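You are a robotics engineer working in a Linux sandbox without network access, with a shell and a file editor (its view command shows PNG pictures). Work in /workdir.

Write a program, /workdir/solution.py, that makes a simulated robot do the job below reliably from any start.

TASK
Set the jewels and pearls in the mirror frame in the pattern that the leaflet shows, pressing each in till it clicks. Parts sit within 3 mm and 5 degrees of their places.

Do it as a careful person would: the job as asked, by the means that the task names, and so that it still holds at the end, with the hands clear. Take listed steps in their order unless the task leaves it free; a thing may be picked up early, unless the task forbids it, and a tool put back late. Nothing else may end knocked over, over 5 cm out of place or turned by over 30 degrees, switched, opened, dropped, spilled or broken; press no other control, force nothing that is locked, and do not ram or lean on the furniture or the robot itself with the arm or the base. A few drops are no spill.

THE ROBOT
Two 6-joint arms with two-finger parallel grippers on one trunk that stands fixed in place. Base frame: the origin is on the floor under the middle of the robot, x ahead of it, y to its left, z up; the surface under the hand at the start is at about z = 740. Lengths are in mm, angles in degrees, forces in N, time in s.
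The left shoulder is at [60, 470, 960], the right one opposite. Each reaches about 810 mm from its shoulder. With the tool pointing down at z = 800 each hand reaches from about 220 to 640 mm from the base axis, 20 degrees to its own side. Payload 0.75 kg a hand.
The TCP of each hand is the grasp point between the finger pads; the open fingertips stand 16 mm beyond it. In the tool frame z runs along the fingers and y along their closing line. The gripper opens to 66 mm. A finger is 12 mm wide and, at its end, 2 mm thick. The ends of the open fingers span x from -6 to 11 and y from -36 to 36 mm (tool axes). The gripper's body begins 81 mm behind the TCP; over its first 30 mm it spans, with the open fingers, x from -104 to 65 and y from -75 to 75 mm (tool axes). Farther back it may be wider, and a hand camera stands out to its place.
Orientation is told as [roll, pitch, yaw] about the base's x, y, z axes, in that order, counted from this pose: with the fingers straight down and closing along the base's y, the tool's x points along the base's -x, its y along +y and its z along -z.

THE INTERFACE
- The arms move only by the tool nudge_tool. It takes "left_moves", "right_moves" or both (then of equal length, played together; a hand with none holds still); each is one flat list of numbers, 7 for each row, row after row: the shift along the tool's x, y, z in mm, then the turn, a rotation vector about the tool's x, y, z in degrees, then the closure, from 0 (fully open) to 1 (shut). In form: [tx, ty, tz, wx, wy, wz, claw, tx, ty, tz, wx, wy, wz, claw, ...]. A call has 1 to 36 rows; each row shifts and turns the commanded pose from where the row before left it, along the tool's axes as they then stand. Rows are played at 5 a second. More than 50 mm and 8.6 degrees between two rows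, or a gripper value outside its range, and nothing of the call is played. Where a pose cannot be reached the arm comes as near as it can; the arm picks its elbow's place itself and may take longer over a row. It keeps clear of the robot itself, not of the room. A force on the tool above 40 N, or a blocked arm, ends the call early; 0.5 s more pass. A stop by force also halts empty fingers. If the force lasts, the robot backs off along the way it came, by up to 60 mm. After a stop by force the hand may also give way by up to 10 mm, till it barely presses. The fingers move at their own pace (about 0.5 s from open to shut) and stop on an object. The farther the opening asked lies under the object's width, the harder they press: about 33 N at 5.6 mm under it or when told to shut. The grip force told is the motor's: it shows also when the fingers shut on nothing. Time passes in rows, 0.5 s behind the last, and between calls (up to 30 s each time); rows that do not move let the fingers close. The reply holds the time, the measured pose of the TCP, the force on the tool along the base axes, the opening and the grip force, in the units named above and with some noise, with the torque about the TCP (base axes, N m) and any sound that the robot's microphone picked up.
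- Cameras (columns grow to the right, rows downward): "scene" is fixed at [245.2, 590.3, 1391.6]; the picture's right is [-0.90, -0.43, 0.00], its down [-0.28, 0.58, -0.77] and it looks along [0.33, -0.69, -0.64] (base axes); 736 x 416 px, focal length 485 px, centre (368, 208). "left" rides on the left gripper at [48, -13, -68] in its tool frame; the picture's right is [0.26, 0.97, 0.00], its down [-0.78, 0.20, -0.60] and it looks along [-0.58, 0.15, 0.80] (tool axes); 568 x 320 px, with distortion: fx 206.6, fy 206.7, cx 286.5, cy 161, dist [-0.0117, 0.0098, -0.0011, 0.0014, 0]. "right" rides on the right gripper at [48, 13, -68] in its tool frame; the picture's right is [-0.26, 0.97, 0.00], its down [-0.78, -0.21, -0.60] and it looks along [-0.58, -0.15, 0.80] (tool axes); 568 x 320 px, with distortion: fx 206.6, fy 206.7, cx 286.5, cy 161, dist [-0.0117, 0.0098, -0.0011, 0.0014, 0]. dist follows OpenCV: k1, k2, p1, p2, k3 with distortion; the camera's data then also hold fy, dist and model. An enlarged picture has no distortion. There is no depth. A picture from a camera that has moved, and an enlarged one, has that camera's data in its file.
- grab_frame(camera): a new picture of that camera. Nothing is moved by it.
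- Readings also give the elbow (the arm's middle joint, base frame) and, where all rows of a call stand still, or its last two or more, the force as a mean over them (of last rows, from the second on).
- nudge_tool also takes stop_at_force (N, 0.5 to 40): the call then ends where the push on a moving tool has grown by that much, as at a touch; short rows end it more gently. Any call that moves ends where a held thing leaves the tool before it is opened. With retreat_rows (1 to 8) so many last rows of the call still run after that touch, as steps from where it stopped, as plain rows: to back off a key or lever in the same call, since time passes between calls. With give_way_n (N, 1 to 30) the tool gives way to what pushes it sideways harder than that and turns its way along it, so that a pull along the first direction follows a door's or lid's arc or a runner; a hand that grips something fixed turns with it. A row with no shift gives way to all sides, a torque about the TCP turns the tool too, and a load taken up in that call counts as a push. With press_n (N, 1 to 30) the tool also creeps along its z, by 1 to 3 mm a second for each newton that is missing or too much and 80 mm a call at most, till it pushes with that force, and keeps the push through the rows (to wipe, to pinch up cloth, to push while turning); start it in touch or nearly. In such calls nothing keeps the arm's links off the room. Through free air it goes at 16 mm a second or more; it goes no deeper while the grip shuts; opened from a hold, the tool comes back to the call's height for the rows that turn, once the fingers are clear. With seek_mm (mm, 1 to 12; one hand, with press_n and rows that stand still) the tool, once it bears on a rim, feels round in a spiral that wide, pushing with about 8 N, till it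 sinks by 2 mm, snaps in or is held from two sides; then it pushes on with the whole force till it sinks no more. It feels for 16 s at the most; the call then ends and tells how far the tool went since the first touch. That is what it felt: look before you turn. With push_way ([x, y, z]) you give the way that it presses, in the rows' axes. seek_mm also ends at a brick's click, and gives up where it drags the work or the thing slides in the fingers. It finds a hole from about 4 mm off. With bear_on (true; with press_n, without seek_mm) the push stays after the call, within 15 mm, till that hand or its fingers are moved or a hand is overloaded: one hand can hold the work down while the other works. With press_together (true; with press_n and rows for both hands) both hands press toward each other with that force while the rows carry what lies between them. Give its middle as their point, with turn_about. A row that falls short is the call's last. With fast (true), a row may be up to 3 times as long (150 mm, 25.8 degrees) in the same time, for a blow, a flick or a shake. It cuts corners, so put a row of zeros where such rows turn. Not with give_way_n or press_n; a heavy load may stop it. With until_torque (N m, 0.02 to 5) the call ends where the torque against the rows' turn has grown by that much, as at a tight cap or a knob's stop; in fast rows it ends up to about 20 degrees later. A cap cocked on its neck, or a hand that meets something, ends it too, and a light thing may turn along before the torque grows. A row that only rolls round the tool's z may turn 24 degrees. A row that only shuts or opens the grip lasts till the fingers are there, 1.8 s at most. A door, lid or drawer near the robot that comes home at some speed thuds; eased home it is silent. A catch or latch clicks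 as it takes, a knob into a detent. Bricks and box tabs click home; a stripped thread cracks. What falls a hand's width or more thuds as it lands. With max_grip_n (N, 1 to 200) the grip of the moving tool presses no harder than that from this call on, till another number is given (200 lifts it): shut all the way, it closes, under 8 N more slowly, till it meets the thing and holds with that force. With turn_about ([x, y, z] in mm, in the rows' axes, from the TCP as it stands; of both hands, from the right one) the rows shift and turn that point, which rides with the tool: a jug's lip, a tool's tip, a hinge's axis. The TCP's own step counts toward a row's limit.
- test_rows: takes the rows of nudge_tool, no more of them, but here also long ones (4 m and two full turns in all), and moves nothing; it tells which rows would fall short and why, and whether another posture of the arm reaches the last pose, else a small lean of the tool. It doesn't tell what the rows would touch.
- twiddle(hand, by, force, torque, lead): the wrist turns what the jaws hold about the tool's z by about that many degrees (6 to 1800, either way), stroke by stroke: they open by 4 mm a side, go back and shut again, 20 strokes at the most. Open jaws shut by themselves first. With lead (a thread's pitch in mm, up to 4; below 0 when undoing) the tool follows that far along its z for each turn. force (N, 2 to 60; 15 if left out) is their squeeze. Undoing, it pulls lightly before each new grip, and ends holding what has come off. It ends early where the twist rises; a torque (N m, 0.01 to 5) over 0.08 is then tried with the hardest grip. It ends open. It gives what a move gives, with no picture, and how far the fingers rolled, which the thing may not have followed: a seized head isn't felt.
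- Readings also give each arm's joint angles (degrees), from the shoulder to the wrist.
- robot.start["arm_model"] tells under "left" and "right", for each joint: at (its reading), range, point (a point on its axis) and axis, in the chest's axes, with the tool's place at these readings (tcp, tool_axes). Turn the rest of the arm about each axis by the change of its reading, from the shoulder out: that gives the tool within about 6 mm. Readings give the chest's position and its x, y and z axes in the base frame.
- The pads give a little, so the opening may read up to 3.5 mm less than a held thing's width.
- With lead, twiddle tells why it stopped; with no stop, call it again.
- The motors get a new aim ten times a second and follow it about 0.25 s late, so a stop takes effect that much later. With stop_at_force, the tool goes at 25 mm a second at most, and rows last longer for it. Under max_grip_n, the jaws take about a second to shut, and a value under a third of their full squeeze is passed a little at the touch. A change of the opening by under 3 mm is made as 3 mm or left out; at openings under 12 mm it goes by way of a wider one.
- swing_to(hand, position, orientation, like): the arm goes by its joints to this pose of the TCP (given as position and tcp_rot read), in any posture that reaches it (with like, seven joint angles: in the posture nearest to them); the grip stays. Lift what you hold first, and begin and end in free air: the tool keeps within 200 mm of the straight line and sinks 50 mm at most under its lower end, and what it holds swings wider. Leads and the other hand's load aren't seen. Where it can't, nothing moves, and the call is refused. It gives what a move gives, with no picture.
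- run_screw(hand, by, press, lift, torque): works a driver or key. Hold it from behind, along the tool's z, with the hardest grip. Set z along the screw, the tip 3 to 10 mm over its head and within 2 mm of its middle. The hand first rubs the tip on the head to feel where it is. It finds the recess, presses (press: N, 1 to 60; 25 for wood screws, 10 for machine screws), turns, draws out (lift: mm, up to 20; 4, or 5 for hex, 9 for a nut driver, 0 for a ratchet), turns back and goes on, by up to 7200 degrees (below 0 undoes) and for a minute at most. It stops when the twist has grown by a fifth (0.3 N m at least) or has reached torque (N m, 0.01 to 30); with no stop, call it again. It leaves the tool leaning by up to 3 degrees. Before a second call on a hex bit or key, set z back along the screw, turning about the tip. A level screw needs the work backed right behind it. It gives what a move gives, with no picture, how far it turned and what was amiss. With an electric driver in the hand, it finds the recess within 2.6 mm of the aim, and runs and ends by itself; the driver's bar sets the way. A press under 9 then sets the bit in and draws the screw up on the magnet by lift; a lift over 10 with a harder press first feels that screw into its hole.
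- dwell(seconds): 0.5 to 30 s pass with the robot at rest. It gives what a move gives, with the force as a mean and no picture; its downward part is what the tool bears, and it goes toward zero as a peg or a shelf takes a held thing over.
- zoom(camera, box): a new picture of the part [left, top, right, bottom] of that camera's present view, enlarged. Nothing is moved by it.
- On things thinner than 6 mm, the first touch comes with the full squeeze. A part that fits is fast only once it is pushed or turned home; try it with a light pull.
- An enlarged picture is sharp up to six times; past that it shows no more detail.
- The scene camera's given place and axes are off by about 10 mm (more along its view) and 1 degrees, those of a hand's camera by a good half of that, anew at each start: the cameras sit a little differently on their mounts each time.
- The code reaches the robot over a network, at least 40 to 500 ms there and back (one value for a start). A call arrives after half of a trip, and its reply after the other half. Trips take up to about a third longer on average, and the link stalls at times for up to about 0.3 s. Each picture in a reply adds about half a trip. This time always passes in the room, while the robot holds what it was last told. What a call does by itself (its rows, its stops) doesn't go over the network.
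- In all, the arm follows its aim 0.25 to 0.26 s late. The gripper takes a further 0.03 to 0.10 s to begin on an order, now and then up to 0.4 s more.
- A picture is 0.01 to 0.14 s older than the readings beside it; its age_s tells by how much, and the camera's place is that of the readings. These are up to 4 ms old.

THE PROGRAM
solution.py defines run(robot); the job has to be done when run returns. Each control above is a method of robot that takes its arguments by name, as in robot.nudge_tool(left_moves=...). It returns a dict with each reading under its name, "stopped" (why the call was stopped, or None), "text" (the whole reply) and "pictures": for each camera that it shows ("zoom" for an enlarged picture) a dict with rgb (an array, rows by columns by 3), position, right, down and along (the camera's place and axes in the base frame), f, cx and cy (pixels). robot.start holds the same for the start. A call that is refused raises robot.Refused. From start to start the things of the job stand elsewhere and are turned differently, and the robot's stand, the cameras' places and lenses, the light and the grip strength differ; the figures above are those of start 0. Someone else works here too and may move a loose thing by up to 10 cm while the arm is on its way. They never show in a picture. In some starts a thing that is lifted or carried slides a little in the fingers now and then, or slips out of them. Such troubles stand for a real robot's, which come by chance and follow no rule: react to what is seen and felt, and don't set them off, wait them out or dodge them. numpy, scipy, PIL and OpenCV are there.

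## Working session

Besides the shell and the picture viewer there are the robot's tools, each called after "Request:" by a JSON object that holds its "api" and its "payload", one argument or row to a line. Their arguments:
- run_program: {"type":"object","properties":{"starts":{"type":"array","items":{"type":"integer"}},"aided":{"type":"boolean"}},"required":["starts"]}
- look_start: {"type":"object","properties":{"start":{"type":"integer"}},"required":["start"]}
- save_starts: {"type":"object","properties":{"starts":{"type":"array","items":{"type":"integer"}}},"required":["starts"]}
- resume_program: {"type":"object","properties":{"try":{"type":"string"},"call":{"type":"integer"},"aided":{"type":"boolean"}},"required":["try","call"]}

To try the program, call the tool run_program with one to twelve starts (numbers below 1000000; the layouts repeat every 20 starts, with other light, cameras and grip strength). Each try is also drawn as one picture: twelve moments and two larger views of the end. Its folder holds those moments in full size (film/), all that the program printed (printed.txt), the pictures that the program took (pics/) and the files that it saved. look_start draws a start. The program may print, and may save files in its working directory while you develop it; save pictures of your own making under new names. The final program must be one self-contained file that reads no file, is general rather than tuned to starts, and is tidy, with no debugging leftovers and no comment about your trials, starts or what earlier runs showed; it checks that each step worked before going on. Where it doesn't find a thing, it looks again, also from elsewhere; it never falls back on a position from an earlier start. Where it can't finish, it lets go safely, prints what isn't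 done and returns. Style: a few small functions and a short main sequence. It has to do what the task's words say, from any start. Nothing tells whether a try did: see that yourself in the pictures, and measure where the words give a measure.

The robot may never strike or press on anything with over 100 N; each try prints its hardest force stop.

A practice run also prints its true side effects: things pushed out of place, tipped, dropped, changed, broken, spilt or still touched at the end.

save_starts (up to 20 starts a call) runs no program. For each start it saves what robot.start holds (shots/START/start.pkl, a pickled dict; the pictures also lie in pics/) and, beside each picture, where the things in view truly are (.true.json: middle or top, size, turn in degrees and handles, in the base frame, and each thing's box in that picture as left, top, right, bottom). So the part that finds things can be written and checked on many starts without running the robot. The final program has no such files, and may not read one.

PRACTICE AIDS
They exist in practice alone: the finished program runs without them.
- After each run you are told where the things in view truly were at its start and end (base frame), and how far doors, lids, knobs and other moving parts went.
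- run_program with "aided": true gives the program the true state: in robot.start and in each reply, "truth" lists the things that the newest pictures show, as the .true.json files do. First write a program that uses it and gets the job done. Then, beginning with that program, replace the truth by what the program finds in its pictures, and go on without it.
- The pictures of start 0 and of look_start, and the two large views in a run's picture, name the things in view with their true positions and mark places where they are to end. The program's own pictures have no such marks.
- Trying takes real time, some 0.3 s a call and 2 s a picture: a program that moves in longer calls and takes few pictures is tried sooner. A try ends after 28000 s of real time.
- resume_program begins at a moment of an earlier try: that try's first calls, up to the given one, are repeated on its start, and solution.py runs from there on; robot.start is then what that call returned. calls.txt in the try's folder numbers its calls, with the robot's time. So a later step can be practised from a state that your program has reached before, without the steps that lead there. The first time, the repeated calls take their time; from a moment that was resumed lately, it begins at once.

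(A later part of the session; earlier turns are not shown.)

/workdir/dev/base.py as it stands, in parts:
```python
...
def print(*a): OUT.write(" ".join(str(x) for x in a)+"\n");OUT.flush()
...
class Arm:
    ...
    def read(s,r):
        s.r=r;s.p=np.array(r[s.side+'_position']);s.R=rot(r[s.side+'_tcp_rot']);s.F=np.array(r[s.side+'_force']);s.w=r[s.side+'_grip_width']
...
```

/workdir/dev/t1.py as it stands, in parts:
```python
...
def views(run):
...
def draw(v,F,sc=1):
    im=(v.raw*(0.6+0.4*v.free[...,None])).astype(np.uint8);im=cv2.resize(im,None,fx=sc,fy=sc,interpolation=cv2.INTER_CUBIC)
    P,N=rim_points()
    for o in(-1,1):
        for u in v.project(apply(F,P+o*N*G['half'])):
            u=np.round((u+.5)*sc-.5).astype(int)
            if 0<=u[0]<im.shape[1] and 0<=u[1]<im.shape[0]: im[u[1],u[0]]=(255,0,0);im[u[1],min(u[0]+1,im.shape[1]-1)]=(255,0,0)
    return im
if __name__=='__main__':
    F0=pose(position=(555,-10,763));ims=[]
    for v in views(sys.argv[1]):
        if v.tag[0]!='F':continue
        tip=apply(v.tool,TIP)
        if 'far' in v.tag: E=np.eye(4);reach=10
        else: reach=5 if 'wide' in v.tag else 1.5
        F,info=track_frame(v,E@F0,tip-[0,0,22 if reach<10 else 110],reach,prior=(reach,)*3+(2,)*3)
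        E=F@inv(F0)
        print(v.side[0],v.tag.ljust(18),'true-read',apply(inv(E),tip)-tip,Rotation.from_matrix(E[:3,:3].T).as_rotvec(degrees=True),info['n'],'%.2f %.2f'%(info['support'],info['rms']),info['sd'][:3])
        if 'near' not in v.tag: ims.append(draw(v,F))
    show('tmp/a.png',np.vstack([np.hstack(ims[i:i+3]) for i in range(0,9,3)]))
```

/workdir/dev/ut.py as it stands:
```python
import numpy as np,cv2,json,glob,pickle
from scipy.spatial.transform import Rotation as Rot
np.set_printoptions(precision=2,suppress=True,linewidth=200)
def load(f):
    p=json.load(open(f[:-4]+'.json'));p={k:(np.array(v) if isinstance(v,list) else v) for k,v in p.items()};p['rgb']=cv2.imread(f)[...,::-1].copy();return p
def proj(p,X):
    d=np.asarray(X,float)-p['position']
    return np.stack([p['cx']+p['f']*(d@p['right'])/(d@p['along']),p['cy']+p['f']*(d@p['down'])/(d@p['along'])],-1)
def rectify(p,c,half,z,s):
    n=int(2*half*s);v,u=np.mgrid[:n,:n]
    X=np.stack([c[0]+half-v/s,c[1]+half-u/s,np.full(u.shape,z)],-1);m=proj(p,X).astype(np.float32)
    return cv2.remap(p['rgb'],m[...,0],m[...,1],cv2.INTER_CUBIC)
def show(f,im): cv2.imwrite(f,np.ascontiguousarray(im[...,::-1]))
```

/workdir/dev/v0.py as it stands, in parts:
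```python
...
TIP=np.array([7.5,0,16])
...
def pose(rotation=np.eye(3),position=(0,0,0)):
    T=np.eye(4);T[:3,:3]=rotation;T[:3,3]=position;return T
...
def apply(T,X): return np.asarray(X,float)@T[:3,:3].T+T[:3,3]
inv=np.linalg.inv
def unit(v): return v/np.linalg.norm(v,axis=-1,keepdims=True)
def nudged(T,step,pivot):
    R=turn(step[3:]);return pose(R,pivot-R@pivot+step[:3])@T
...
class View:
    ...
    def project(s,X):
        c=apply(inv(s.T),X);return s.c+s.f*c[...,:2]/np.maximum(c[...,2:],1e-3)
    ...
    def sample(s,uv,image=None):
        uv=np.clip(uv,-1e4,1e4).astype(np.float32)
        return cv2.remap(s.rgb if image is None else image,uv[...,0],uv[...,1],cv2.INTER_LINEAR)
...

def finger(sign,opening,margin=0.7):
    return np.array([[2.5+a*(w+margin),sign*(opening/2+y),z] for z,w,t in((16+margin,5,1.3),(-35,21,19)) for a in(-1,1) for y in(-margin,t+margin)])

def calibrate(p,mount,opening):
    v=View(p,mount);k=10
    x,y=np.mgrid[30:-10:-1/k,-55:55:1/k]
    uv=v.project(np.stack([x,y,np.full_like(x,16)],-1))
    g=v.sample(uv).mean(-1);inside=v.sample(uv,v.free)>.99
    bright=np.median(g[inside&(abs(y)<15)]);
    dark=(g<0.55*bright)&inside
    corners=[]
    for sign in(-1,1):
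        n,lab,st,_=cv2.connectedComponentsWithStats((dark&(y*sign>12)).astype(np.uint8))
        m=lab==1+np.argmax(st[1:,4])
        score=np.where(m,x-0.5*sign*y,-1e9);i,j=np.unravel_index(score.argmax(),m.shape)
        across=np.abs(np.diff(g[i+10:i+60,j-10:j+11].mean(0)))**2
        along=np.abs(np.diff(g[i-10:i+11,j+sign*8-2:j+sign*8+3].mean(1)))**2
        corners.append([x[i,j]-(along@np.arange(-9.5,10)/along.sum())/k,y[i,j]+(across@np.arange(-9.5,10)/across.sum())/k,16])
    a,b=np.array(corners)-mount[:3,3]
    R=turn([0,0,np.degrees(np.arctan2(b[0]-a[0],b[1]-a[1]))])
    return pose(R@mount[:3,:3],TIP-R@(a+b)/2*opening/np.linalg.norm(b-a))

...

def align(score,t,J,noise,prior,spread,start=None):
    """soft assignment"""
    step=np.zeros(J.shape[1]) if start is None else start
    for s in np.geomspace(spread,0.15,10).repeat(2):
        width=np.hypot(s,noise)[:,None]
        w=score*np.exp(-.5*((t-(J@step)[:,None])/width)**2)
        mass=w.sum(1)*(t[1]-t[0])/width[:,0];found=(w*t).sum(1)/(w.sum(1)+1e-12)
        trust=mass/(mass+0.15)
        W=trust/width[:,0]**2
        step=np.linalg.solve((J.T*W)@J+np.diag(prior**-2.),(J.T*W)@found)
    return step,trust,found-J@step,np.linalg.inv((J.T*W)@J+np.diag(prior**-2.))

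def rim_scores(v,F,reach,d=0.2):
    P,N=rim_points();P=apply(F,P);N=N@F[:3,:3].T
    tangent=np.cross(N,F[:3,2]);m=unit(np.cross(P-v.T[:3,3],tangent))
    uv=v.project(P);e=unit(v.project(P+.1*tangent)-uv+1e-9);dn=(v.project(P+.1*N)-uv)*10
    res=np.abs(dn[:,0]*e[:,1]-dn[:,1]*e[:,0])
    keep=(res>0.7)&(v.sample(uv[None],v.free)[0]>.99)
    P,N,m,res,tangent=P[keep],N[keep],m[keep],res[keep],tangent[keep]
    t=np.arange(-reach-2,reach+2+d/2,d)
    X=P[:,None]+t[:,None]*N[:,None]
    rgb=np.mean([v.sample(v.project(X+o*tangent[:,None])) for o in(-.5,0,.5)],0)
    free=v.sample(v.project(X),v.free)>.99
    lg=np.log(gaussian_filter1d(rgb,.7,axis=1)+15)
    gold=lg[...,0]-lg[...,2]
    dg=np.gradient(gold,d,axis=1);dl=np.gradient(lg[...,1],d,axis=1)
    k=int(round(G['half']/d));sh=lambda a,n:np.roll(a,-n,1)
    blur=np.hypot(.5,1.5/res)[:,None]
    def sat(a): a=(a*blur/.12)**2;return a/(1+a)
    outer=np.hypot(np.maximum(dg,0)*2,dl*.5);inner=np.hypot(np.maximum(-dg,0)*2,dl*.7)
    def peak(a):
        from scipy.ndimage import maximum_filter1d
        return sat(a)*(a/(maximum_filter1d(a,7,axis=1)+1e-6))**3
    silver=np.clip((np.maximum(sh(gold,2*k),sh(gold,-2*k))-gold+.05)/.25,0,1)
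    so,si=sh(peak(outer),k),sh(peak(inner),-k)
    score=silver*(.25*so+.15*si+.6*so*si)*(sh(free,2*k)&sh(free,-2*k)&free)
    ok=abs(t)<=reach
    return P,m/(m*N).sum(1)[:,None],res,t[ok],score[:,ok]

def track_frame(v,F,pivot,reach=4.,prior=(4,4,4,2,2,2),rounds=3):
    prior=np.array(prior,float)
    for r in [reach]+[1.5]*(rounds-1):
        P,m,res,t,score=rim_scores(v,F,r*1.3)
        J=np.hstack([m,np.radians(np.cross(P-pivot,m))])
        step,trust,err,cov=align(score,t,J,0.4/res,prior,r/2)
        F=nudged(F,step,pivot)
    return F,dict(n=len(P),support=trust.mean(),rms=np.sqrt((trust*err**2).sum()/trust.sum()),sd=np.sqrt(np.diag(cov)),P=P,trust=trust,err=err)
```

View /workdir/tmp/a.png

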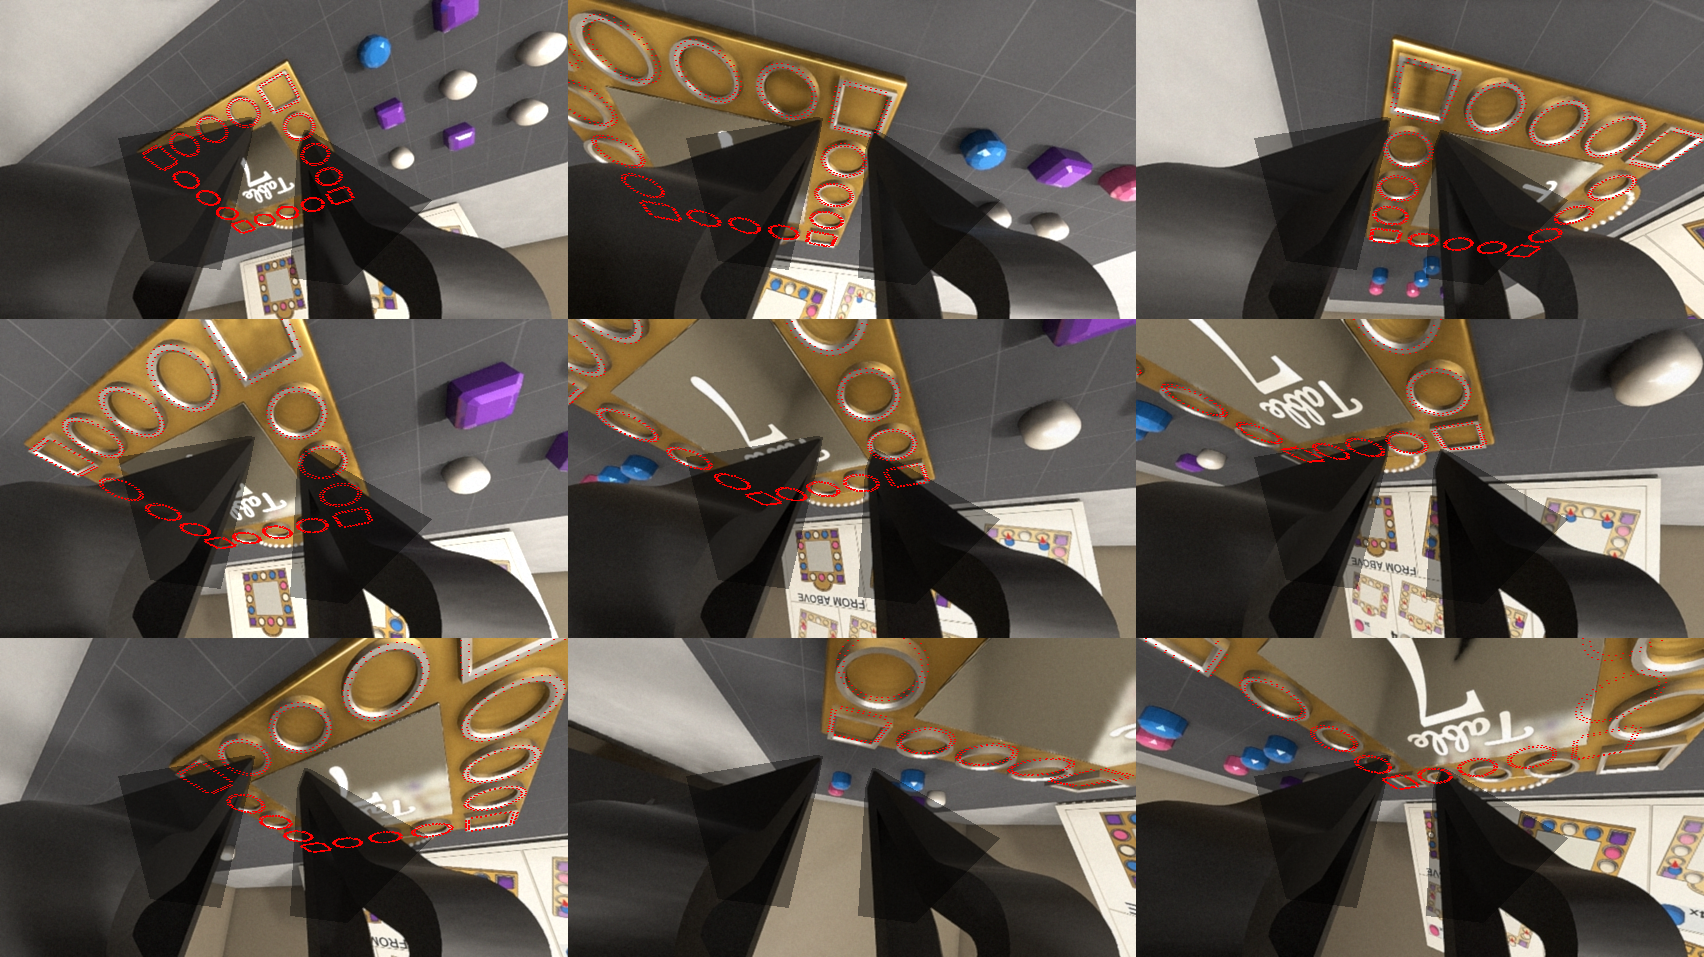

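```bash
cd /workdir; python3 - <<'E'
s=open('dev/v0.py').read()
s=s[:s.index('def finger(')]+'''def finger(sign,opening,margin=0.6):
    return np.array([[2.5+a*(5+0.3*b+margin),sign*(opening/2+y),16+margin-b] for b in range(0,80,6) for a in(-1,1) for y in(-margin,1.3+0.17*b+margin)])

'''+s[s.index('def calibrate('):s.index('def align(')]+'''def align(score,t,J,noise,cov,centre,spread,starts):
    info=inv(cov);n=len(centre)
    steps=np.random.default_rng(0).standard_normal((starts,n))@np.linalg.cholesky(cov).T+centre;steps[0]=0
    JJ=(J[:,:,None]*J[:,None]).reshape(len(J),-1);rows=np.arange(len(J));d=t[1]-t[0]
    for s in np.geomspace(spread,d,6):
        kernel=np.exp(-.5*((t[:,None]-t)/s)**2)
        mass=score@kernel;mean=(score*t)@kernel/(mass+1e-9);trust=mass/(mass+0.6)
        trust[:,[0,-1]]=0
        for _ in range(4):
            at=np.clip(np.round((steps@J.T-t[0])/d).astype(int),0,len(t)-1)
            W=trust[rows,at]/(s*s+noise**2)/SHARE
            H=(W@JJ).reshape(-1,n,n)+info
            steps=np.linalg.solve(H,((W*mean[rows,at])@J+info@centre)[...,None])[...,0]
    merit=trust[rows,at].sum(1)-((steps-centre)@info*(steps-centre)).sum(1)*0.5
    k=merit.argmax()
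    return steps[k],trust[rows,at[k]],mean[rows,at[k]]-J@steps[k],H[k]-info
SHARE=3.

'''+s[s.index('def rim_scores('):s.index('def track_frame(')]+'''def track_frame(v,F,pivot,cov):
    total=np.zeros(6);F0=F
    for k,(spread,starts) in enumerate(((1.2,300),(0.8,1),(0.4,1))):
        reach=2.5 if k else float(np.clip(2+3*np.sqrt(np.diag(cov)[:3].max()),5,16))
        P,m,res,t,score=rim_scores(v,F,reach)
        J=np.hstack([m,np.radians(np.cross(P-pivot-total[:3],m))])
        step,trust,err,H=align(score,t,J,0.4/res,cov,-total,spread,starts)
        total=total+step;F=nudged(F0,total,pivot)
    return F,dict(n=len(P),support=trust.mean(),rms=np.sqrt((trust*err**2).sum()/trust.sum()),sd=np.sqrt(np.diag(inv(H+inv(cov)))),P=P,trust=trust,err=err,H=H)
'''
open('dev/v0.py','w').write(s)
s=open('dev/t1.py').read()
s=s[:s.index("if __name__")]+'''if __name__=='__main__':
    F0=pose(position=(555,-10,763));ims=[];import time
    for v in views(sys.argv[1]):
        if v.tag[0]!='F':continue
        tip=apply(v.tool,TIP);t0=time.time()
        if 'far' in v.tag: E=np.eye(4);sd=(5,5,5,3,3,3)
        else: sd=(2,2,2,1,1,1) if 'wide' in v.tag else (1,1,1,1,1,1)
        F,info=track_frame(v,E@F0,tip,np.diag(np.square(sd)))
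        if info['support']>.4:E=F@inv(F0)
        print(v.side[0],v.tag.ljust(15),apply(inv(E),tip)-tip,Rotation.from_matrix(E[:3,:3].T).as_rotvec(degrees=True),info['n'],'%.2f %.2f'%(info['support'],info['rms']),info['sd'][[0,2,3]],'%.1f'%(time.time()-t0))
        if 'near' not in v.tag and v.side==sys.argv[2]: ims.append(draw(v,F))
    show('tmp/a.png',np.vstack([np.hstack(ims[i:i+3]) for i in range(0,9,3)]))
'''
open('dev/t1.py','w').write(s)
E
python3 dev/t1.py 007_start0 right
```

```text
007_start0 left [ 48.72 -11.83 -67.11] [ 49.24  -8.06 -66.08] [-0.   -0.    0.34]
007_start0 right [ 47.34  13.46 -68.47] [ 45.    10.09 -63.93] [ 0.   -0.   -0.02]
l F far           [-0.64 -3.89 -0.47] [-1.39 -1.34 -0.16] 139 0.49 0.05 [1.54 1.48 0.6 ] 0.0
l F 475 70 wide   [-3.03 -6.01 -0.31] [-0.89 -2.   -0.51] 302 0.48 0.05 [0.13 0.21 0.08] 0.1
l F 475 70 near   [-3.2  -6.2  -0.41] [-0.97 -2.47 -0.51] 117 0.58 0.04 [0.17 0.3  0.35] 0.0
l F 475 70 wide   [-2.32 -4.68 -0.67] [-1.13 -2.44 -0.18] 332 0.51 0.05 [0.11 0.22 0.13] 0.1
l F 475 70 near   [-2.24 -4.75 -0.61] [-1.32 -2.43 -0.28] 132 0.59 0.05 [0.15 0.33 0.25] 0.0
l F 515 70 wide   [-3.   -5.3   0.28] [-0.9  -2.49 -0.28] 236 0.53 0.04 [0.16 0.24 0.12] 0.0
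l F 515 70 near   [-3.04 -5.25  0.43] [-1.01 -2.61 -0.28] 121 0.60 0.05 [0.16 0.21 0.28] 0.0
l F 555 70 wide   [-3.58 -5.29  1.71] [-0.85 -2.45 -0.29] 198 0.48 0.05 [0.18 0.21 0.12] 0.0
l F 555 70 near   [-3.6  -5.35  1.68] [-0.95 -2.35 -0.36] 152 0.50 0.05 [0.19 0.36 0.15] 0.0
l F 595 70 wide   [-3.89 -5.23  2.72] [-0.78 -2.4  -0.19] 157 0.47 0.05 [0.27 0.35 0.15] 0.0
l F 595 70 near   [-3.85 -5.46  2.59] [-0.7  -2.51 -0.22] 175 0.46 0.05 [0.23 0.32 0.1 ] 0.0
l F 475 -10 wide  [-4.39 -6.16  1.17] [-1.19 -2.37 -0.27] 287 0.49 0.05 [0.11 0.17 0.11] 0.0
l F 475 -10 near  [-4.31 -6.18  1.29] [-1.3  -2.43 -0.34] 132 0.53 0.05 [0.2  0.27 0.19] 0.0
l F 475 -70 wide  [-4.78 -6.12  2.65] [-1.3  -2.43 -0.34] 151 0.34 0.07 [0.15 0.31 0.36] 0.0
l F 475 -70 near  [-4.78 -6.12  2.65] [-1.3  -2.43 -0.34] 115 0.23 0.09 [0.17 0.3  0.39] 0.0
l F 555 -10 wide  [-5.62 -5.93  5.73] [-2.01 -1.61  0.04] 215 0.43 0.06 [0.17 0.1  0.14] 0.0
l F 555 -10 near  [-5.62 -5.93  5.73] [-2.01 -1.61  0.04] 191 0.33 0.08 [0.31 0.18 0.13] 0.0
r F far           [ 1.98  1.32 -0.03] [-1.18 -3.59  4.97] 142 0.49 0.05 [1.45 1.16 0.78] 0.0
r F 475 -90 wide  [6.28 1.52 1.14] [-1.18 -3.59  4.97] 316 0.28 0.07 [0.16 0.28 0.13] 0.1
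r F 475 -90 near  [6.28 1.52 1.14] [-1.18 -3.59  4.97] 125 0.12 0.09 [0.3  0.46 0.67] 0.0
r F 475 -50 wide  [-1.97  6.63  0.24] [-2.17 -4.56  5.32] 206 0.54 0.05 [0.12 0.27 0.18] 0.0
r F 475 -50 near  [-1.83  6.8  -0.05] [-2.59 -4.51  5.38] 152 0.56 0.04 [0.12 0.27 0.3 ] 0.0
r F 515 -90 wide  [ 1.58 10.74  4.91] [-2.59 -4.51  5.38] 239 0.30 0.09 [0.18 0.28 0.14] 0.0
r F 515 -90 near  [ 1.58 10.74  4.91] [-2.59 -4.51  5.38] 109 0.13 0.09 [0.35 0.37 0.59] 0.0
r F 555 -90 wide  [ 1.41 14.52  8.  ] [-2.59 -4.51  5.38] 200 0.16 0.08 [0.28 0.44 0.23] 0.0
r F 555 -90 near  [ 1.41 14.52  8.  ] [-2.59 -4.51  5.38] 112 0.14 0.08 [0.44 0.69 0.4 ] 0.0
r F 595 -90 wide  [ 1.04 18.19 10.9 ] [-2.59 -4.51  5.38] 204 0.24 0.09 [0.3  0.49 0.18] 0.0
r F 595 -90 near  [ 1.04 18.19 10.9 ] [-2.59 -4.51  5.38] 145 0.11 0.08 [0.41 0.48 0.27] 0.0
r F 595 -90 wide  [ 1.12 18.14 10.9 ] [-2.59 -4.51  5.38] 177 0.12 0.09 [0.51 0.73 0.33] 0.0
r F 595 -90 near  [ 1.12 18.14 10.9 ] [-2.59 -4.51  5.38] 119 0.08 0.11 [0.55 0.65 0.66] 0.0
r F 475 30 wide   [-5.86  9.77  0.72] [-2.59 -4.88  5.36] 140 0.43 0.06 [0.21 0.38 0.24] 0.0
r F 475 30 near   [-6.    9.9   0.82] [-2.85 -5.22  5.09] 118 0.58 0.04 [0.16 0.26 0.16] 0.0
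r F 555 -10 wide  [-3.69 17.99 10.42] [-2.85 -5.22  5.09] 226 0.17 0.07 [0.29 0.18 0.22] 0.0
r F 555 -10 near  [-3.69 17.99 10.42] [-2.85 -5.22  5.09] 195 0.07 0.07 [0.5  0.46 0.28] 0.0
```

View /workdir/tmp/a.png

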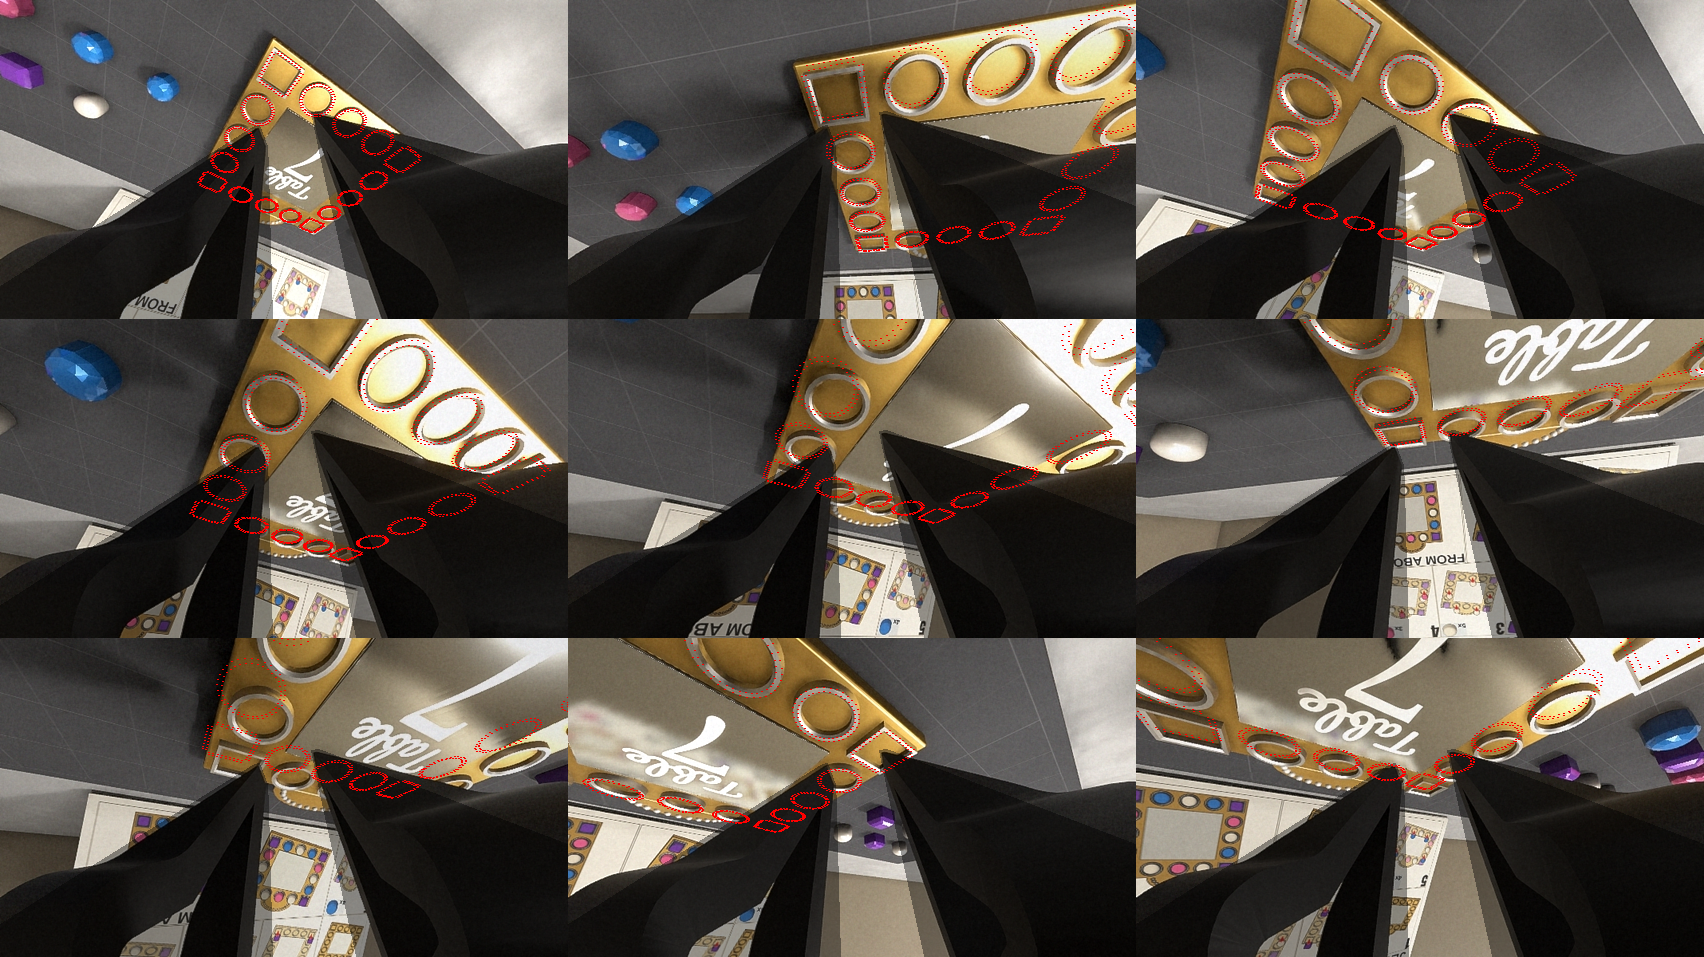

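```bash
cd /workdir; cat >> dev/v0.py <<'E'

def difference(A,B,point):
    """step that takes B to A at tool point"""
    return np.r_[apply(A,point)-apply(B,point),Rotation.from_matrix(A[:3,:3]@B[:3,:3].T).as_rotvec(degrees=True)]
class Err:
    def __init__(s,model,chest):
        use=[0,1,3,4,5,6];s.use=use
        s.at=np.array(model['at'])[use];s.point=np.array(model['point'])[use]+chest;s.axis=unit(np.array(model['axis'])[use])
        s.x=np.zeros(15);s.P=np.diag(np.square([.7,.7,.7,2.5,2.5,2.5, .5,.5,.5, 2,2,2, .6,.6,.6]))
    def chain(s,q):
        T=np.eye(4);pts,ax=[],[]
        for p,a,d in zip(s.point,s.axis,q-s.at):
            pts.append(apply(T,p));ax.append(T[:3,:3]@a);T=T@nudged(np.eye(4),np.r_[0,0,0,a*d],p)
        return T,np.array(pts),np.array(ax)
    def predict(s,q,read):
        q=np.array(q)[s.use];T,pts,ax=s.chain(q);tip=apply(read,TIP)
        J=np.hstack([np.radians(np.cross(ax,tip-pts)),ax]).T
        lever=np.array([J[2,1]/10,J[2,2]/6,J[2,4]/2])
        B=np.zeros((6,9));B[:,:6]=np.eye(6);B[[1,2,4],[6,7,8]]=lever
        true=s.chain(q+B@s.x[:9])[0]@inv(T)@read
        true=nudged(true,np.r_[s.x[9:12],true[:3,:3]@s.x[12:]],apply(true,TIP))
        H=np.zeros((6,15));H[:,:9]=J@B;H[:3,9:12]=np.eye(3);H[3:,12:]=true[:3,:3]
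        play=J@np.diag(np.square([.1,.1,.1,.3,.3,.3]))@J.T+np.diag(np.square([.4,.4,.4,.2,.2,.2]))
        return true,H,play
    def learn(s,H,innov,R):
        K=s.P@H.T@inv(H@s.P@H.T+R);s.x=s.x+K@innov;s.P=s.P-K@H@s.P
E
cat > dev/t2.py <<'E'
import sys;sys.path.insert(0,'dev')
from t1 import *
run=sys.argv[1];st=pickle.load(open(f'shots/{int(run.split("start")[1])%20}/start.pkl','rb'))
EM={s:Err(st['arm_model'][s],np.array(st['chest position'])) for s in('left','right')}
F0=pose(position=(555,-10,763));ims=[]
for v in views(run):
    if v.tag[0]!='F':continue
    e=EM[v.side];mount=inv(v.tool)@v.T
    true,H,play=e.predict(v.q,v.tool);v.T=true@mount;tip=apply(true,TIP)
    cov=H@e.P@H.T+play
    F,info=track_frame(v,F0,tip,cov*2)
    seen=F0@inv(F)@true;inn=difference(seen,true,TIP)
    if info['support']>.33 and 'near' not in v.tag:e.learn(H,inn,play+inv(info['H']+1e-3*np.eye(6)))
    if 'near' not in v.tag or len(sys.argv)>3:print(v.side[0],v.tag.ljust(15),difference(seen,v.tool,TIP).round(1),inn.round(1),info['n'],'%.2f'%(info['support']))
    if 'near' not in v.tag and v.side==sys.argv[2]: ims.append(draw(v,F))
for s in EM:print(EM[s].x.round(1))
show('tmp/a.png',np.vstack([np.hstack(ims[i:i+3]) for i in range(0,9,3)]))
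E
for r in 007_start0 007_start3 007_start8; do python3 dev/t2.py $r right; done
```

```text
007_start0 left [ 48.72 -11.83 -67.11] [ 49.24  -8.06 -66.08] [-0.   -0.    0.34]
007_start0 right [ 47.34  13.46 -68.47] [ 45.    10.09 -63.93] [ 0.   -0.   -0.02]
l F far           [ 0.7 -5.  -0.2 -0.9 -0.7 -0.1] [ 0.7 -5.  -0.2 -0.9 -0.7 -0.1] 136 0.49
l F 475 70 wide   [-3.2 -6.2 -0.2 -0.8 -2.  -0.4] [-3.9 -1.2 -0.2  0.  -1.5 -0.3] 305 0.47
l F 475 70 wide   [-2.4 -4.6 -0.3 -1.  -2.3 -0.2] [ 0.   0.7  0.1 -0.  -1.4  0. ] 333 0.51
l F 515 70 wide   [-2.8 -5.2  0.3 -0.8 -2.2 -0.3] [-0.   0.4 -0.4  0.1 -0.1 -0.1] 236 0.53
l F 555 70 wide   [-3.4 -5.4  1.5 -0.7 -2.2 -0.3] [-0.2  0.2 -0.1  0.1 -0.1 -0.1] 197 0.48
l F 595 70 wide   [-3.7 -5.2  2.7 -0.7 -2.1 -0.2] [ 0.2  0.5  0.2  0.1 -0.1  0.1] 155 0.48
l F 475 -10 wide  [-4.4 -6.1  1.5 -1.2 -2.2 -0.3] [ 0.1 -0.6  0.  -0.1 -0.3  0. ] 288 0.49
l F 475 -70 wide  [-2.6 -1.7 -0.8 -0.4 -1.8  1. ] [ 0.4 -0.3  0.1 -0.2 -0.3 -0.2] 140 0.46
l F 555 -10 wide  [-5.3 -6.   3.2 -1.1 -2.2 -0.3] [-0.  -0.2  0.  -0.  -0.2  0. ] 212 0.44
r F far           [ 4.   1.3  0.6 -1.1 -2.4  5.1] [ 4.   1.3  0.6 -1.1 -2.4  5.1] 144 0.49
r F 475 -90 wide  [-1.4  4.9 -0.8 -1.4 -3.7  5.3] [-4.9  3.8 -1.5 -0.2 -1.6  0. ] 301 0.41
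r F 475 -50 wide  [-2.   6.4  0.8 -1.8 -4.4  5.3] [-1.3  1.8  0.5 -0.7 -0.7 -0.1] 206 0.53
r F 515 -90 wide  [-1.3  6.1 -0.3 -2.2 -4.1  5.5] [-0.3  0.5 -1.2 -0.3 -0.2  0.1] 236 0.41
r F 555 -90 wide  [-2.5  7.5 -0.1 -2.4 -4.1  4.9] [-0.4  0.4 -1.5  0.   0.  -0.4] 158 0.42
r F 595 -90 wide  [-4.1 15.2  4.9 -3.6 -3.7  5.9] [ 0.5  1.7 -0.3 -0.6 -0.4 -0. ] 193 0.50
r F 595 -90 wide  [-4.5  9.7  0.7 -3.3 -4.2  5.4] [-1.2  0.2 -0.7 -0.5  0.1  0.2] 143 0.49
r F 475 30 wide   [-6.6  9.2  1.7 -2.1 -5.1  5.3] [-1.   0.8  0.5 -0.4 -0.3  0. ] 139 0.50
r F 555 -10 wide  [-7.2 11.   1.2 -3.  -5.2  5.3] [-0.5  0.5 -0.7 -0.4 -0.3  0.3] 201 0.43
[ 0.6 -0.2  0.5 -0.7 -2.2  0.5  0.1 -0.2  0.  -3.8  1.7 -0.4 -0.3 -0.4  0. ]
[ 1.7 -0.3  0.1 -3.8 -1.6 -2.5 -0.2 -0.1  0.1 -2.4 -0.8 -0.5  0.3 -0.3 -0.2]
007_start3 left [ 47.72 -11.54 -67.14] [ 37.49 -11.16 -66.12] [0.   0.   0.21]
007_start3 right [ 46.54  12.97 -68.41] [ 37.94  10.92 -67.34] [ 0.    0.   -0.28]
l F far           [ 0.1  0.4  2.   0.3 -0.5 -2.7] [ 0.1  0.4  2.   0.3 -0.5 -2.7] 94 0.48
l F 475 70 wide   [-0.6 -1.2  0.3  0.5 -1.  -3.5] [-0.8 -1.3 -1.9 -0.1 -0.5 -0.9] 241 0.52
l F 475 70 wide   [ 0.3 -0.5 -0.1  0.5 -0.9 -3.5] [ 0.7  0.4 -0.6  0.1  0.  -0.4] 300 0.51
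l F 515 70 wide   [-0.5 -0.7  0.3  0.8 -1.1 -3.4] [-0.2  0.2 -0.2  0.   0.  -0.1] 144 0.54
l F 555 70 wide   [-1.1 -1.1  0.   1.3 -1.3 -3.5] [-0.3  0.3 -0.5  0.1  0.  -0.2] 131 0.48
l F 595 70 wide   [-1.7 -1.7 -0.4  1.7 -1.5 -3.4] [-0.3  0.1 -0.7  0.1 -0.  -0.2] 103 0.45
l F 475 -10 wide  [-0.8 -1.3  0.6  0.8 -1.4 -3.4] [ 0.2 -0.3  0.4 -0.1 -0.  -0.1] 204 0.49
l F 475 -70 wide  [-2.1 -1.4 -2.3  0.5 -2.5 -2.9] [ 1.  -0.2 -0.4 -0.1 -0.1  0. ] 151 0.44
l F 555 -10 wide  [-1.8 -2.4  0.2  1.4 -2.  -3.3] [ 0.1 -0.3  0.2 -0.1 -0.2 -0.1] 158 0.40
r F far           [-1.3  9.2  1.5  2.1  0.  -2. ] [-1.3  9.2  1.5  2.1  0.  -2. ] 92 0.53
r F 475 -90 wide  [-2.9  6.9  1.4  2.9 -0.9 -2.1] [-2.3 -2.2 -0.4  0.8 -0.9  0. ] 240 0.51
r F 475 -50 wide  [-2.6  5.8  2.   3.3 -0.2 -2.1] [ 0.  -1.  -0.1  0.1 -0.3 -0. ] 141 0.51
r F 515 -90 wide  [-1.6  5.   2.4  3.4 -0.3 -2. ] [ 0.2 -1.3  0.1  0.1  0.1  0.1] 188 0.45
r F 555 -90 wide  [-1.5  3.6  4.4  3.6 -0.3 -2. ] [-0.1 -1.6  1.3  0.1  0.1 -0.1] 139 0.43
r F 595 -90 wide  [-5.1  4.9  1.5  3.8 -0.3 -1.1] [-1.7  0.3 -0.   0.3  0.2 -0.1] 168 0.49
r F 595 -90 wide  [-1.2  1.9  5.2  3.6 -0.4 -2.2] [ 0.6 -1.7  0.8  0.  -0.1 -0.3] 123 0.49
r F 475 30 wide   [-2.5  4.3  5.2  3.7  0.3 -2.2] [ 0.6  0.6  0.7  0.2 -0.3 -0.3] 152 0.49
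r F 555 -10 wide  [-1.2  2.3  6.5  4.1  0.1 -2.6] [ 0.8 -0.3  1.   0.4 -0.  -0.7] 171 0.44
[ 0.4 -0.2 -0.  -1.2 -0.1 -2.5 -0.1 -0.  -0.  -0.5 -0.5 -0.2  0.3 -0.2  0.1]
[-0.3 -0.1  0.7  2.1 -2.4  1.3  0.5 -0.3 -0.3 -3.5 -1.8  0.6 -0.2 -0.6  0.1]
007_start8 left [ 48.11 -11.77 -67.22] [ 46.13  -7.85 -59.09] [0.   0.   0.32]
007_start8 right [ 46.42  13.06 -68.54] [ 44.14   7.87 -71.51] [-0.   -0.    0.17]
l F far           [ 5.8  8.3 -0.5  1.9 -1.  -3.1] [ 5.8  8.3 -0.5  1.9 -1.  -3.1] 160 0.42
l F 475 70 wide   [ 0.9  3.3 -0.9  2.  -1.8 -2.3] [-4.3 -4.7 -0.7 -0.1 -0.7  0.9] 261 0.40
l F 475 70 wide   [ 1.2  2.7 -3.3  3.6 -2.6 -2.2] [-0.7 -2.4 -1.9  1.8 -1.1  0.6] 324 0.48
l F 515 70 wide   [ 0.5  0.4 -3.9  3.6 -2.4 -2.1] [-0.3 -2.4 -3.   0.7 -0.6  0.5] 235 0.47
l F 555 70 wide   [-1.5 -0.7 -3.5  2.8 -1.7 -2. ] [-0.9 -1.1 -1.7 -0.4  0.2  0.6] 149 0.44
l F 595 70 wide   [-3.1 -3.3 -4.2  2.8 -1.6 -2.1] [-0.9 -1.4 -1.8 -0.3  0.2  0.5] 133 0.44
l F 475 -10 wide  [-1.2 -0.3 -4.2  3.2 -3.1 -2.1] [-0.3 -0.3 -1.5  0.5 -0.7  0.2] 268 0.43
l F 475 -70 wide  [ -9.3  -1.5 -12.6   3.3  -2.1  -2.9] [-1.7 -2.5 -1.6 -0.2  0.5 -0.6] 128 0.41
l F 555 -10 wide  [-3.9 -4.6 -3.5  2.3 -2.1 -1.9] [ 0.2 -0.9  0.5 -0.6  0.2  0.6] 194 0.41
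r F far           [-2.  -0.2  0.5  0.1  0.7 -1.6] [-2.  -0.2  0.5  0.1  0.7 -1.6] 84 0.49
r F 475 -90 wide  [-0.3 -1.9 -0.2  1.   1.5 -2.1] [ 1.6 -1.8 -0.7  0.9  0.9 -0.5] 267 0.45
r F 475 -50 wide  [ 0.1 -3.2 -0.8  0.8  1.7 -2.1] [ 0.1 -1.1 -0.7  0.   0.1 -0.2] 145 0.54
r F 515 -90 wide  [ 0.1 -3.4 -0.4  1.5  1.7 -2.1] [ 0.2 -0.7  0.   0.5  0.2 -0.2] 235 0.40
r F 555 -90 wide  [ 0.7 -3.3 -1.2  1.8  1.7 -2.1] [ 0.3  0.4 -0.5  0.4  0.1 -0.2] 156 0.44
r F 595 -90 wide  [ 1.4 -5.5 -3.7  1.5  1.3 -2.2] [ 0.4  1.  -0.3  0.2 -0.   0.1] 160 0.53
r F 595 -90 wide  [ 1.5 -4.1 -1.5  1.9  1.7 -2.1] [-0.   0.1 -0.3  0.2  0.2 -0.1] 113 0.54
r F 475 30 wide   [ 2.  -4.6 -1.2  1.1  2.  -2. ] [-0.1 -0.8  0.  -0.1  0.1 -0. ] 198 0.49
r F 555 -10 wide  [ 1.7 -5.1 -0.5  1.6  2.1 -2.1] [-0.8 -0.2  1.1  0.1  0.3 -0.1] 189 0.45
[ 1.1 -0.5 -0.4 -4.1  0.2 -0.  -0.8 -0.1  0.5 -1.6  0.4 -1.6  0.2  0.5 -0.2]
[-0.8  0.1 -0.   2.1  0.6  0.7  0.   0.  -0.1  1.4 -1.   0.1  0.  -0.3  0. ]
```

```bash
cd /workdir
cat >> dev/v0.py <<'E'

from scipy.ndimage import maximum_filter1d
SH=dict(round=[12,12.5,9.8,16.5,5.7,19],square=[11.5,12.5,9.7,16.5,6,19,1.5],pearl=[12,12,21,2.])
CHROMA=dict(pink=(0.8,0.35),purple=(0.65,0.9),blue=(-1.0,0.4))
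def ring(r,z,n,phase=0):
    a=np.radians(phase+np.arange(n)*360/n);return np.stack([r*np.cos(a),r*np.sin(a),np.full(n,z)],-1)
def shape(kind):
    if kind=='purple':
        w,h,w1,h1,w2,h2,c=SH['square']
        return np.array([[sx*a*k/w,sy*b*k/w,z] for k,z in((w,0),(w,h),(w1,h1),(w2,h2)) for a,b in((w,w-c),(w-c,w)) for sx in(-1,1) for sy in(-1,1)])
    if kind=='pearl':
        r,h,top,e=SH['pearl']
        return np.vstack([ring(r,0,36)]+[ring(r*np.cos(a)**(2/e),h+(top-h)*np.sin(a)**(2/e),36) for a in np.radians(np.arange(0,90,9))])
    r,h,r1,h1,r2,h2=SH['round']
    return np.vstack([ring(r,0,12),ring(r,h,12),ring(r1,h1,12,15),ring(r2,h2,12)])
def likeness(rgb,kind):
    lg=np.log(rgb+12);c=lg[...,[0,2]]-lg[...,1:2];d=np.array(CHROMA[kind]);n=np.linalg.norm(d)
    along=c@d/n;across=np.abs(c@[d[1],-d[0]])/n
    return np.clip((along-1.3*across-0.05)/0.2,0,1)
def outline(v,X):
    hull=X[cv2.convexHull(v.project(X).astype(np.float32),returnPoints=False)[:,0]]
    hull=np.vstack([hull,hull[:1]]);uv=v.project(hull)
    run=np.r_[0,np.cumsum(np.linalg.norm(np.diff(uv,axis=0),axis=1))];at=(np.arange(90)+.5)/90*run[-1]
    P=np.stack([np.interp(at,run,hull[:,k]) for k in range(3)],-1)
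    e=np.diff(hull,axis=0)[np.searchsorted(run,at)-1]
    m=unit(np.cross(P-v.T[:3,3],e));m*=np.sign((m*(P-X.mean(0))).sum(1))[:,None]
    return P,m
def outline_scores(v,kind,T,reach,d=0.1):
    P,m=outline(v,apply(T,shape(kind)));t=np.arange(-reach-1,reach+1+d/2,d)
    px=np.linalg.norm(P.mean(0)-v.T[:3,3])/v.f
    X=P[:,None]+t[:,None]*m[:,None];e=unit(np.cross(m,P-v.T[:3,3]))[:,None]
    rgb=gaussian_filter1d(np.mean([v.sample(v.project(X+o*e)) for o in(-.3,0,.3)],0),1,axis=1)
    free=v.sample(v.project(X),v.free)>.99
    g=np.linalg.norm(np.gradient(np.sqrt(rgb+5),d,axis=1),axis=-1)*np.hypot(.3,3*px)
    k=int(np.clip(np.hypot(.3,2.5*px)/d,3,10));sh=lambda a,n:np.roll(a,-n,1)
    edge=g*g/(g*g+.25**2)*(g/(maximum_filter1d(g,2*k+1,axis=1)+1e-6))**6
    if kind=='pearl':
        lum=np.log(rgb.mean(-1)+12);gold=np.log(rgb[...,0]+12)-np.log(rgb[...,2]+12)
        gate=np.clip(.4+np.maximum(sh(lum,-k)-sh(lum,k),sh(gold,k)-sh(gold,-k))*3,.2,1)
    else:
        like=likeness(rgb,kind);gate=(.1+.9*sh(like,-k))*(1-.9*sh(like,k+2))
    ok=abs(t)<=reach
    return P,m,px,t[ok],(edge*gate*sh(free,k)*sh(free,-k))[:,ok],free[:,len(t)//2]
def fit_jewel(v,kind,T0,cov,reach=4.,starts=40):
    total=np.zeros(6);T=T0;pivot=apply(T0,[0,0,9])
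    for r,spread,n in((reach,reach/3,starts),(1.5,.5,1),(1,.25,1),(1,.15,1)):
        P,m,px,t,score,free=outline_scores(v,kind,T,r)
        J=np.hstack([m,np.radians(np.cross(P-pivot-total[:3],m))])
        step,trust,err,H=align(score,t,J,np.full(len(P),.3*px),cov,-total,spread,n)
        total=total+step;T=nudged(T0,total,pivot)
    return T,dict(support=trust.sum()/max(free.sum(),1),merit=trust.sum(),P=P,m=m,trust=trust,err=err,J=J,H=H,rms=np.sqrt((trust*err**2).sum()/(trust.sum()+1e-9)))
def drawj(v,kind,T,info=None,size=360):
    P,m=outline(v,apply(T,shape(kind)));uv=v.project(P);c=(uv.max(0)+uv.min(0))/2;k=size/np.ptp(uv,axis=0).max()/1.3
    im=cv2.warpAffine(v.raw,np.array([[k,0,size/2-c[0]*k],[0,k,size/2-c[1]*k]]),(size,size),flags=cv2.INTER_CUBIC)
    im=((im/255.)**.7*255).astype(np.uint8)
    for i,u in enumerate((uv-c)*k+size/2): cv2.circle(im,tuple(int(a) for a in np.round(u)),1,(0,255,0) if info is None or info['trust'][i]>.35 else (255,0,0),-1)
    return im
E
cat > dev/t3.py <<'E'
import sys;sys.path.insert(0,'dev')
from t1 import *
import v0,os
KIND={(485,215):'purple',(485,275):'pink',(550,215):'pearl',(615,215):'purple',(615,155):'pearl',(485,155):'blue',(485,-235):'blue',(485,-295):'pink',(615,-295):'purple',(615,-235):'pearl',(550,-175):'blue'}
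D=[]
for run in('007_start0','007_start3','007_start8'):
    st=pickle.load(open(f'shots/{int(run.split("start")[1])%20}/start.pkl','rb'))
    EM={s:Err(st['arm_model'][s],np.array(st['chest position'])) for s in('left','right')}
    F0=pose(position=(555,-10,763));V=views(run)
    for v in V:
        if v.tag[0]!='F' or 'near' in v.tag:continue
        e=EM[v.side];mount=inv(v.tool)@v.T
        true,H,play=e.predict(v.q,v.tool);v.T=true@mount;tip=apply(true,TIP)
        F,info=track_frame(v,F0,tip,(H@e.P@H.T+play)*2);seen=F0@inv(F)@true
        if info['support']>.33:e.learn(H,difference(seen,true,TIP),play+inv(info['H']+1e-3*np.eye(6)))
    for v in V:
        if v.tag[0]!='J' or 'near' not in v.tag:continue
        v.T=EM[v.side].predict(v.q,v.tool)[0]@inv(v.tool)@v.T
        xy=tuple(int(a) for a in v.tag.split()[1:3]);k=KIND[xy];T0=pose(position=(*xy,749))
        T,info=fit_jewel(v,k,T0,np.diag(np.square([4,4,4,1,1,2])),8,200);D.append([v,k,T0,T,info])
cov=np.diag(np.square([4,4,4,.7,.7,1.5]))
for it in range(6):
  for name,kinds,free in(('round',('pink','blue'),[1,2,3,4]),('square',('purple',),[1,2,3,4,6]),('pearl',('pearl',),[1,3])):
    A=np.eye(len(free))*20.;b=np.zeros(len(free))
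    for d in D:
        v,k,T0,T,_=d
        if k not in kinds:continue
        T,info=fit_jewel(v,k,pose(T0[:3,:3],T[:3,3]),cov,2,1);d[3]=T;d[4]=info
        sup=lambda:(np.einsum('nk,mk->nm',info['m'],apply(T,shape(k)))).max(1)
        s0=sup();Js=[]
        for i in free: v0.SH[name][i]+=.05;Js.append((sup()-s0)/.05);v0.SH[name][i]-=.05
        Js=np.array(Js).T;J=info['J'];W=info['trust']/.1**2;Hj=(J.T*W)@J+inv(cov);C=(Js.T*W)@J
        A+=(Js.T*W)@Js-C@inv(Hj)@C.T;b+=(Js.T*W)@info['err']-C@inv(Hj)@((J.T*W)@info['err'])
    x=np.linalg.solve(A,b)
    for i,a in zip(free,x):v0.SH[name][i]+=a
print({k:np.round(a,2).tolist() for k,a in v0.SH.items()})
for v,k,T0,T,info in D: print(k.ljust(7),difference(T,T0,[0,0,0]).round(1),'%.2f %.3f'%(info['support'],info['rms']),'range %.1f'%(np.linalg.norm(T[:3,3]-v.T[:3,3])-np.linalg.norm(T0[:3,3]-v.T[:3,3])))
ims=[drawj(v,k,T,info,300) for v,k,T0,T,info in D[:6]+D[28:33]+D[18:19]]
show('tmp/a.png',np.vstack([np.hstack(ims[i:i+6]) for i in(0,6)]))
E
python3 dev/t3.py | tail -34
```

```text
{'round': [12.0, 12.14, 9.45, 16.6, 5.7, 19.0], 'square': [11.5, 12.66, 9.31, 16.43, 6.0, 19.0, 1.67], 'pearl': [12.0, 12.21, 21.0, 1.81]}
purple  [0.4 0.9 0.4 0.1 0.1 0.1] 0.69 0.040 range -0.2
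pink    [ 0.   0.1  1.3 -0.1 -0.1 -0. ] 0.60 0.047 range -1.2
pearl   [ 5.8 -0.9 -9.9  0.2 -0.2  0.1] 0.61 0.041 range 11.3
purple  [ 1.  -0.4  0.6  0.2  0.1  0.2] 0.68 0.040 range -0.1
pearl   [ 7.  -2.4 -7.5 -0.2  0.  -0. ] 0.55 0.048 range 10.4
blue    [ 0.1  0.4  1.  -0.1 -0.1  0. ] 0.52 0.042 range -0.9
blue    [ 0.6  1.3  1.9  0.7 -0.  -0.1] 0.61 0.036 range -1.6
pink    [ 1.8  1.6  2.2  0.6 -0.1 -0.2] 0.64 0.039 range -1.5
purple  [ 1.5  1.6  0.6  1.  -0.4  0.1] 0.66 0.048 range -0.1
pearl   [ 7.4  2.3 -7.2  0.1 -0.   0. ] 0.53 0.056 range 9.8
blue    [0.5 1.4 1.2 0.6 0.  0.1] 0.58 0.051 range -0.9
purple  [ 0.6  0.2  2.1  0.3 -0.4  0.1] 0.63 0.029 range -1.9
pink    [ 0.7 -0.4  2.5  0.1 -0.2  0.2] 0.59 0.031 range -2.2
pearl   [ 3.7  0.5 -8.9  0.3 -0.1 -0. ] 0.65 0.045 range 9.5
purple  [ 0.3  0.6  1.1  0.  -0.1  0.2] 0.68 0.026 range -0.8
pearl   [ 6.4 -1.5 -6.8  0.2 -0.1  0.1] 0.57 0.049 range 9.1
blue    [ 0.3  0.1  1.8 -0.  -0.1  0.1] 0.55 0.027 range -1.7
blue    [-0.2  0.5  2.8 -0.1 -0.1 -0. ] 0.60 0.027 range -2.8
pink    [ 0.2  0.9  3.  -0.   0.   0.1] 0.67 0.025 range -2.8
purple  [ 1.2  2.2  1.6  0.5 -0.3  0. ] 0.71 0.039 range -1.4
pearl   [ 5.3  3.3 -8.2 -0.2 -0.1  0. ] 0.57 0.050 range 9.7
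blue    [-0.1  1.6  2.5  0.2 -0.   0.3] 0.58 0.041 range -2.3
purple  [-0.2  1.   0.9 -0.1 -0.5  0.3] 0.69 0.051 range -0.9
pink    [ 0.2  1.   2.6 -0.7  0.1  0. ] 0.62 0.044 range -2.5
pearl   [  4.    1.6 -10.    0.   -0.1   0.1] 0.65 0.039 range 10.7
purple  [-0.5  1.9 -0.2 -0.3  0.1  0.3] 0.68 0.037 range 0.1
pearl   [ 5.5  0.5 -6.6 -0.4  0.1  0.2] 0.57 0.042 range 8.3
blue    [-0.4  0.2  2.  -0.2 -0.1  0.4] 0.55 0.051 range -2.0
blue    [ 0.4  0.9  1.3  0.3 -0.   0.3] 0.62 0.036 range -1.1
pink    [ 0.6  0.6  1.1  0.4 -0.   0.2] 0.66 0.035 range -0.8
purple  [ 0.2 -0.6  0.5  0.1 -0.3  0. ] 0.70 0.041 range -0.3
pearl   [ 5.3  2.3 -8.9  0.   0.   0.2] 0.56 0.052 range 10.5
blue    [ 0.   0.4  1.4  0.  -0.1  0.1] 0.59 0.040 range -1.3
```

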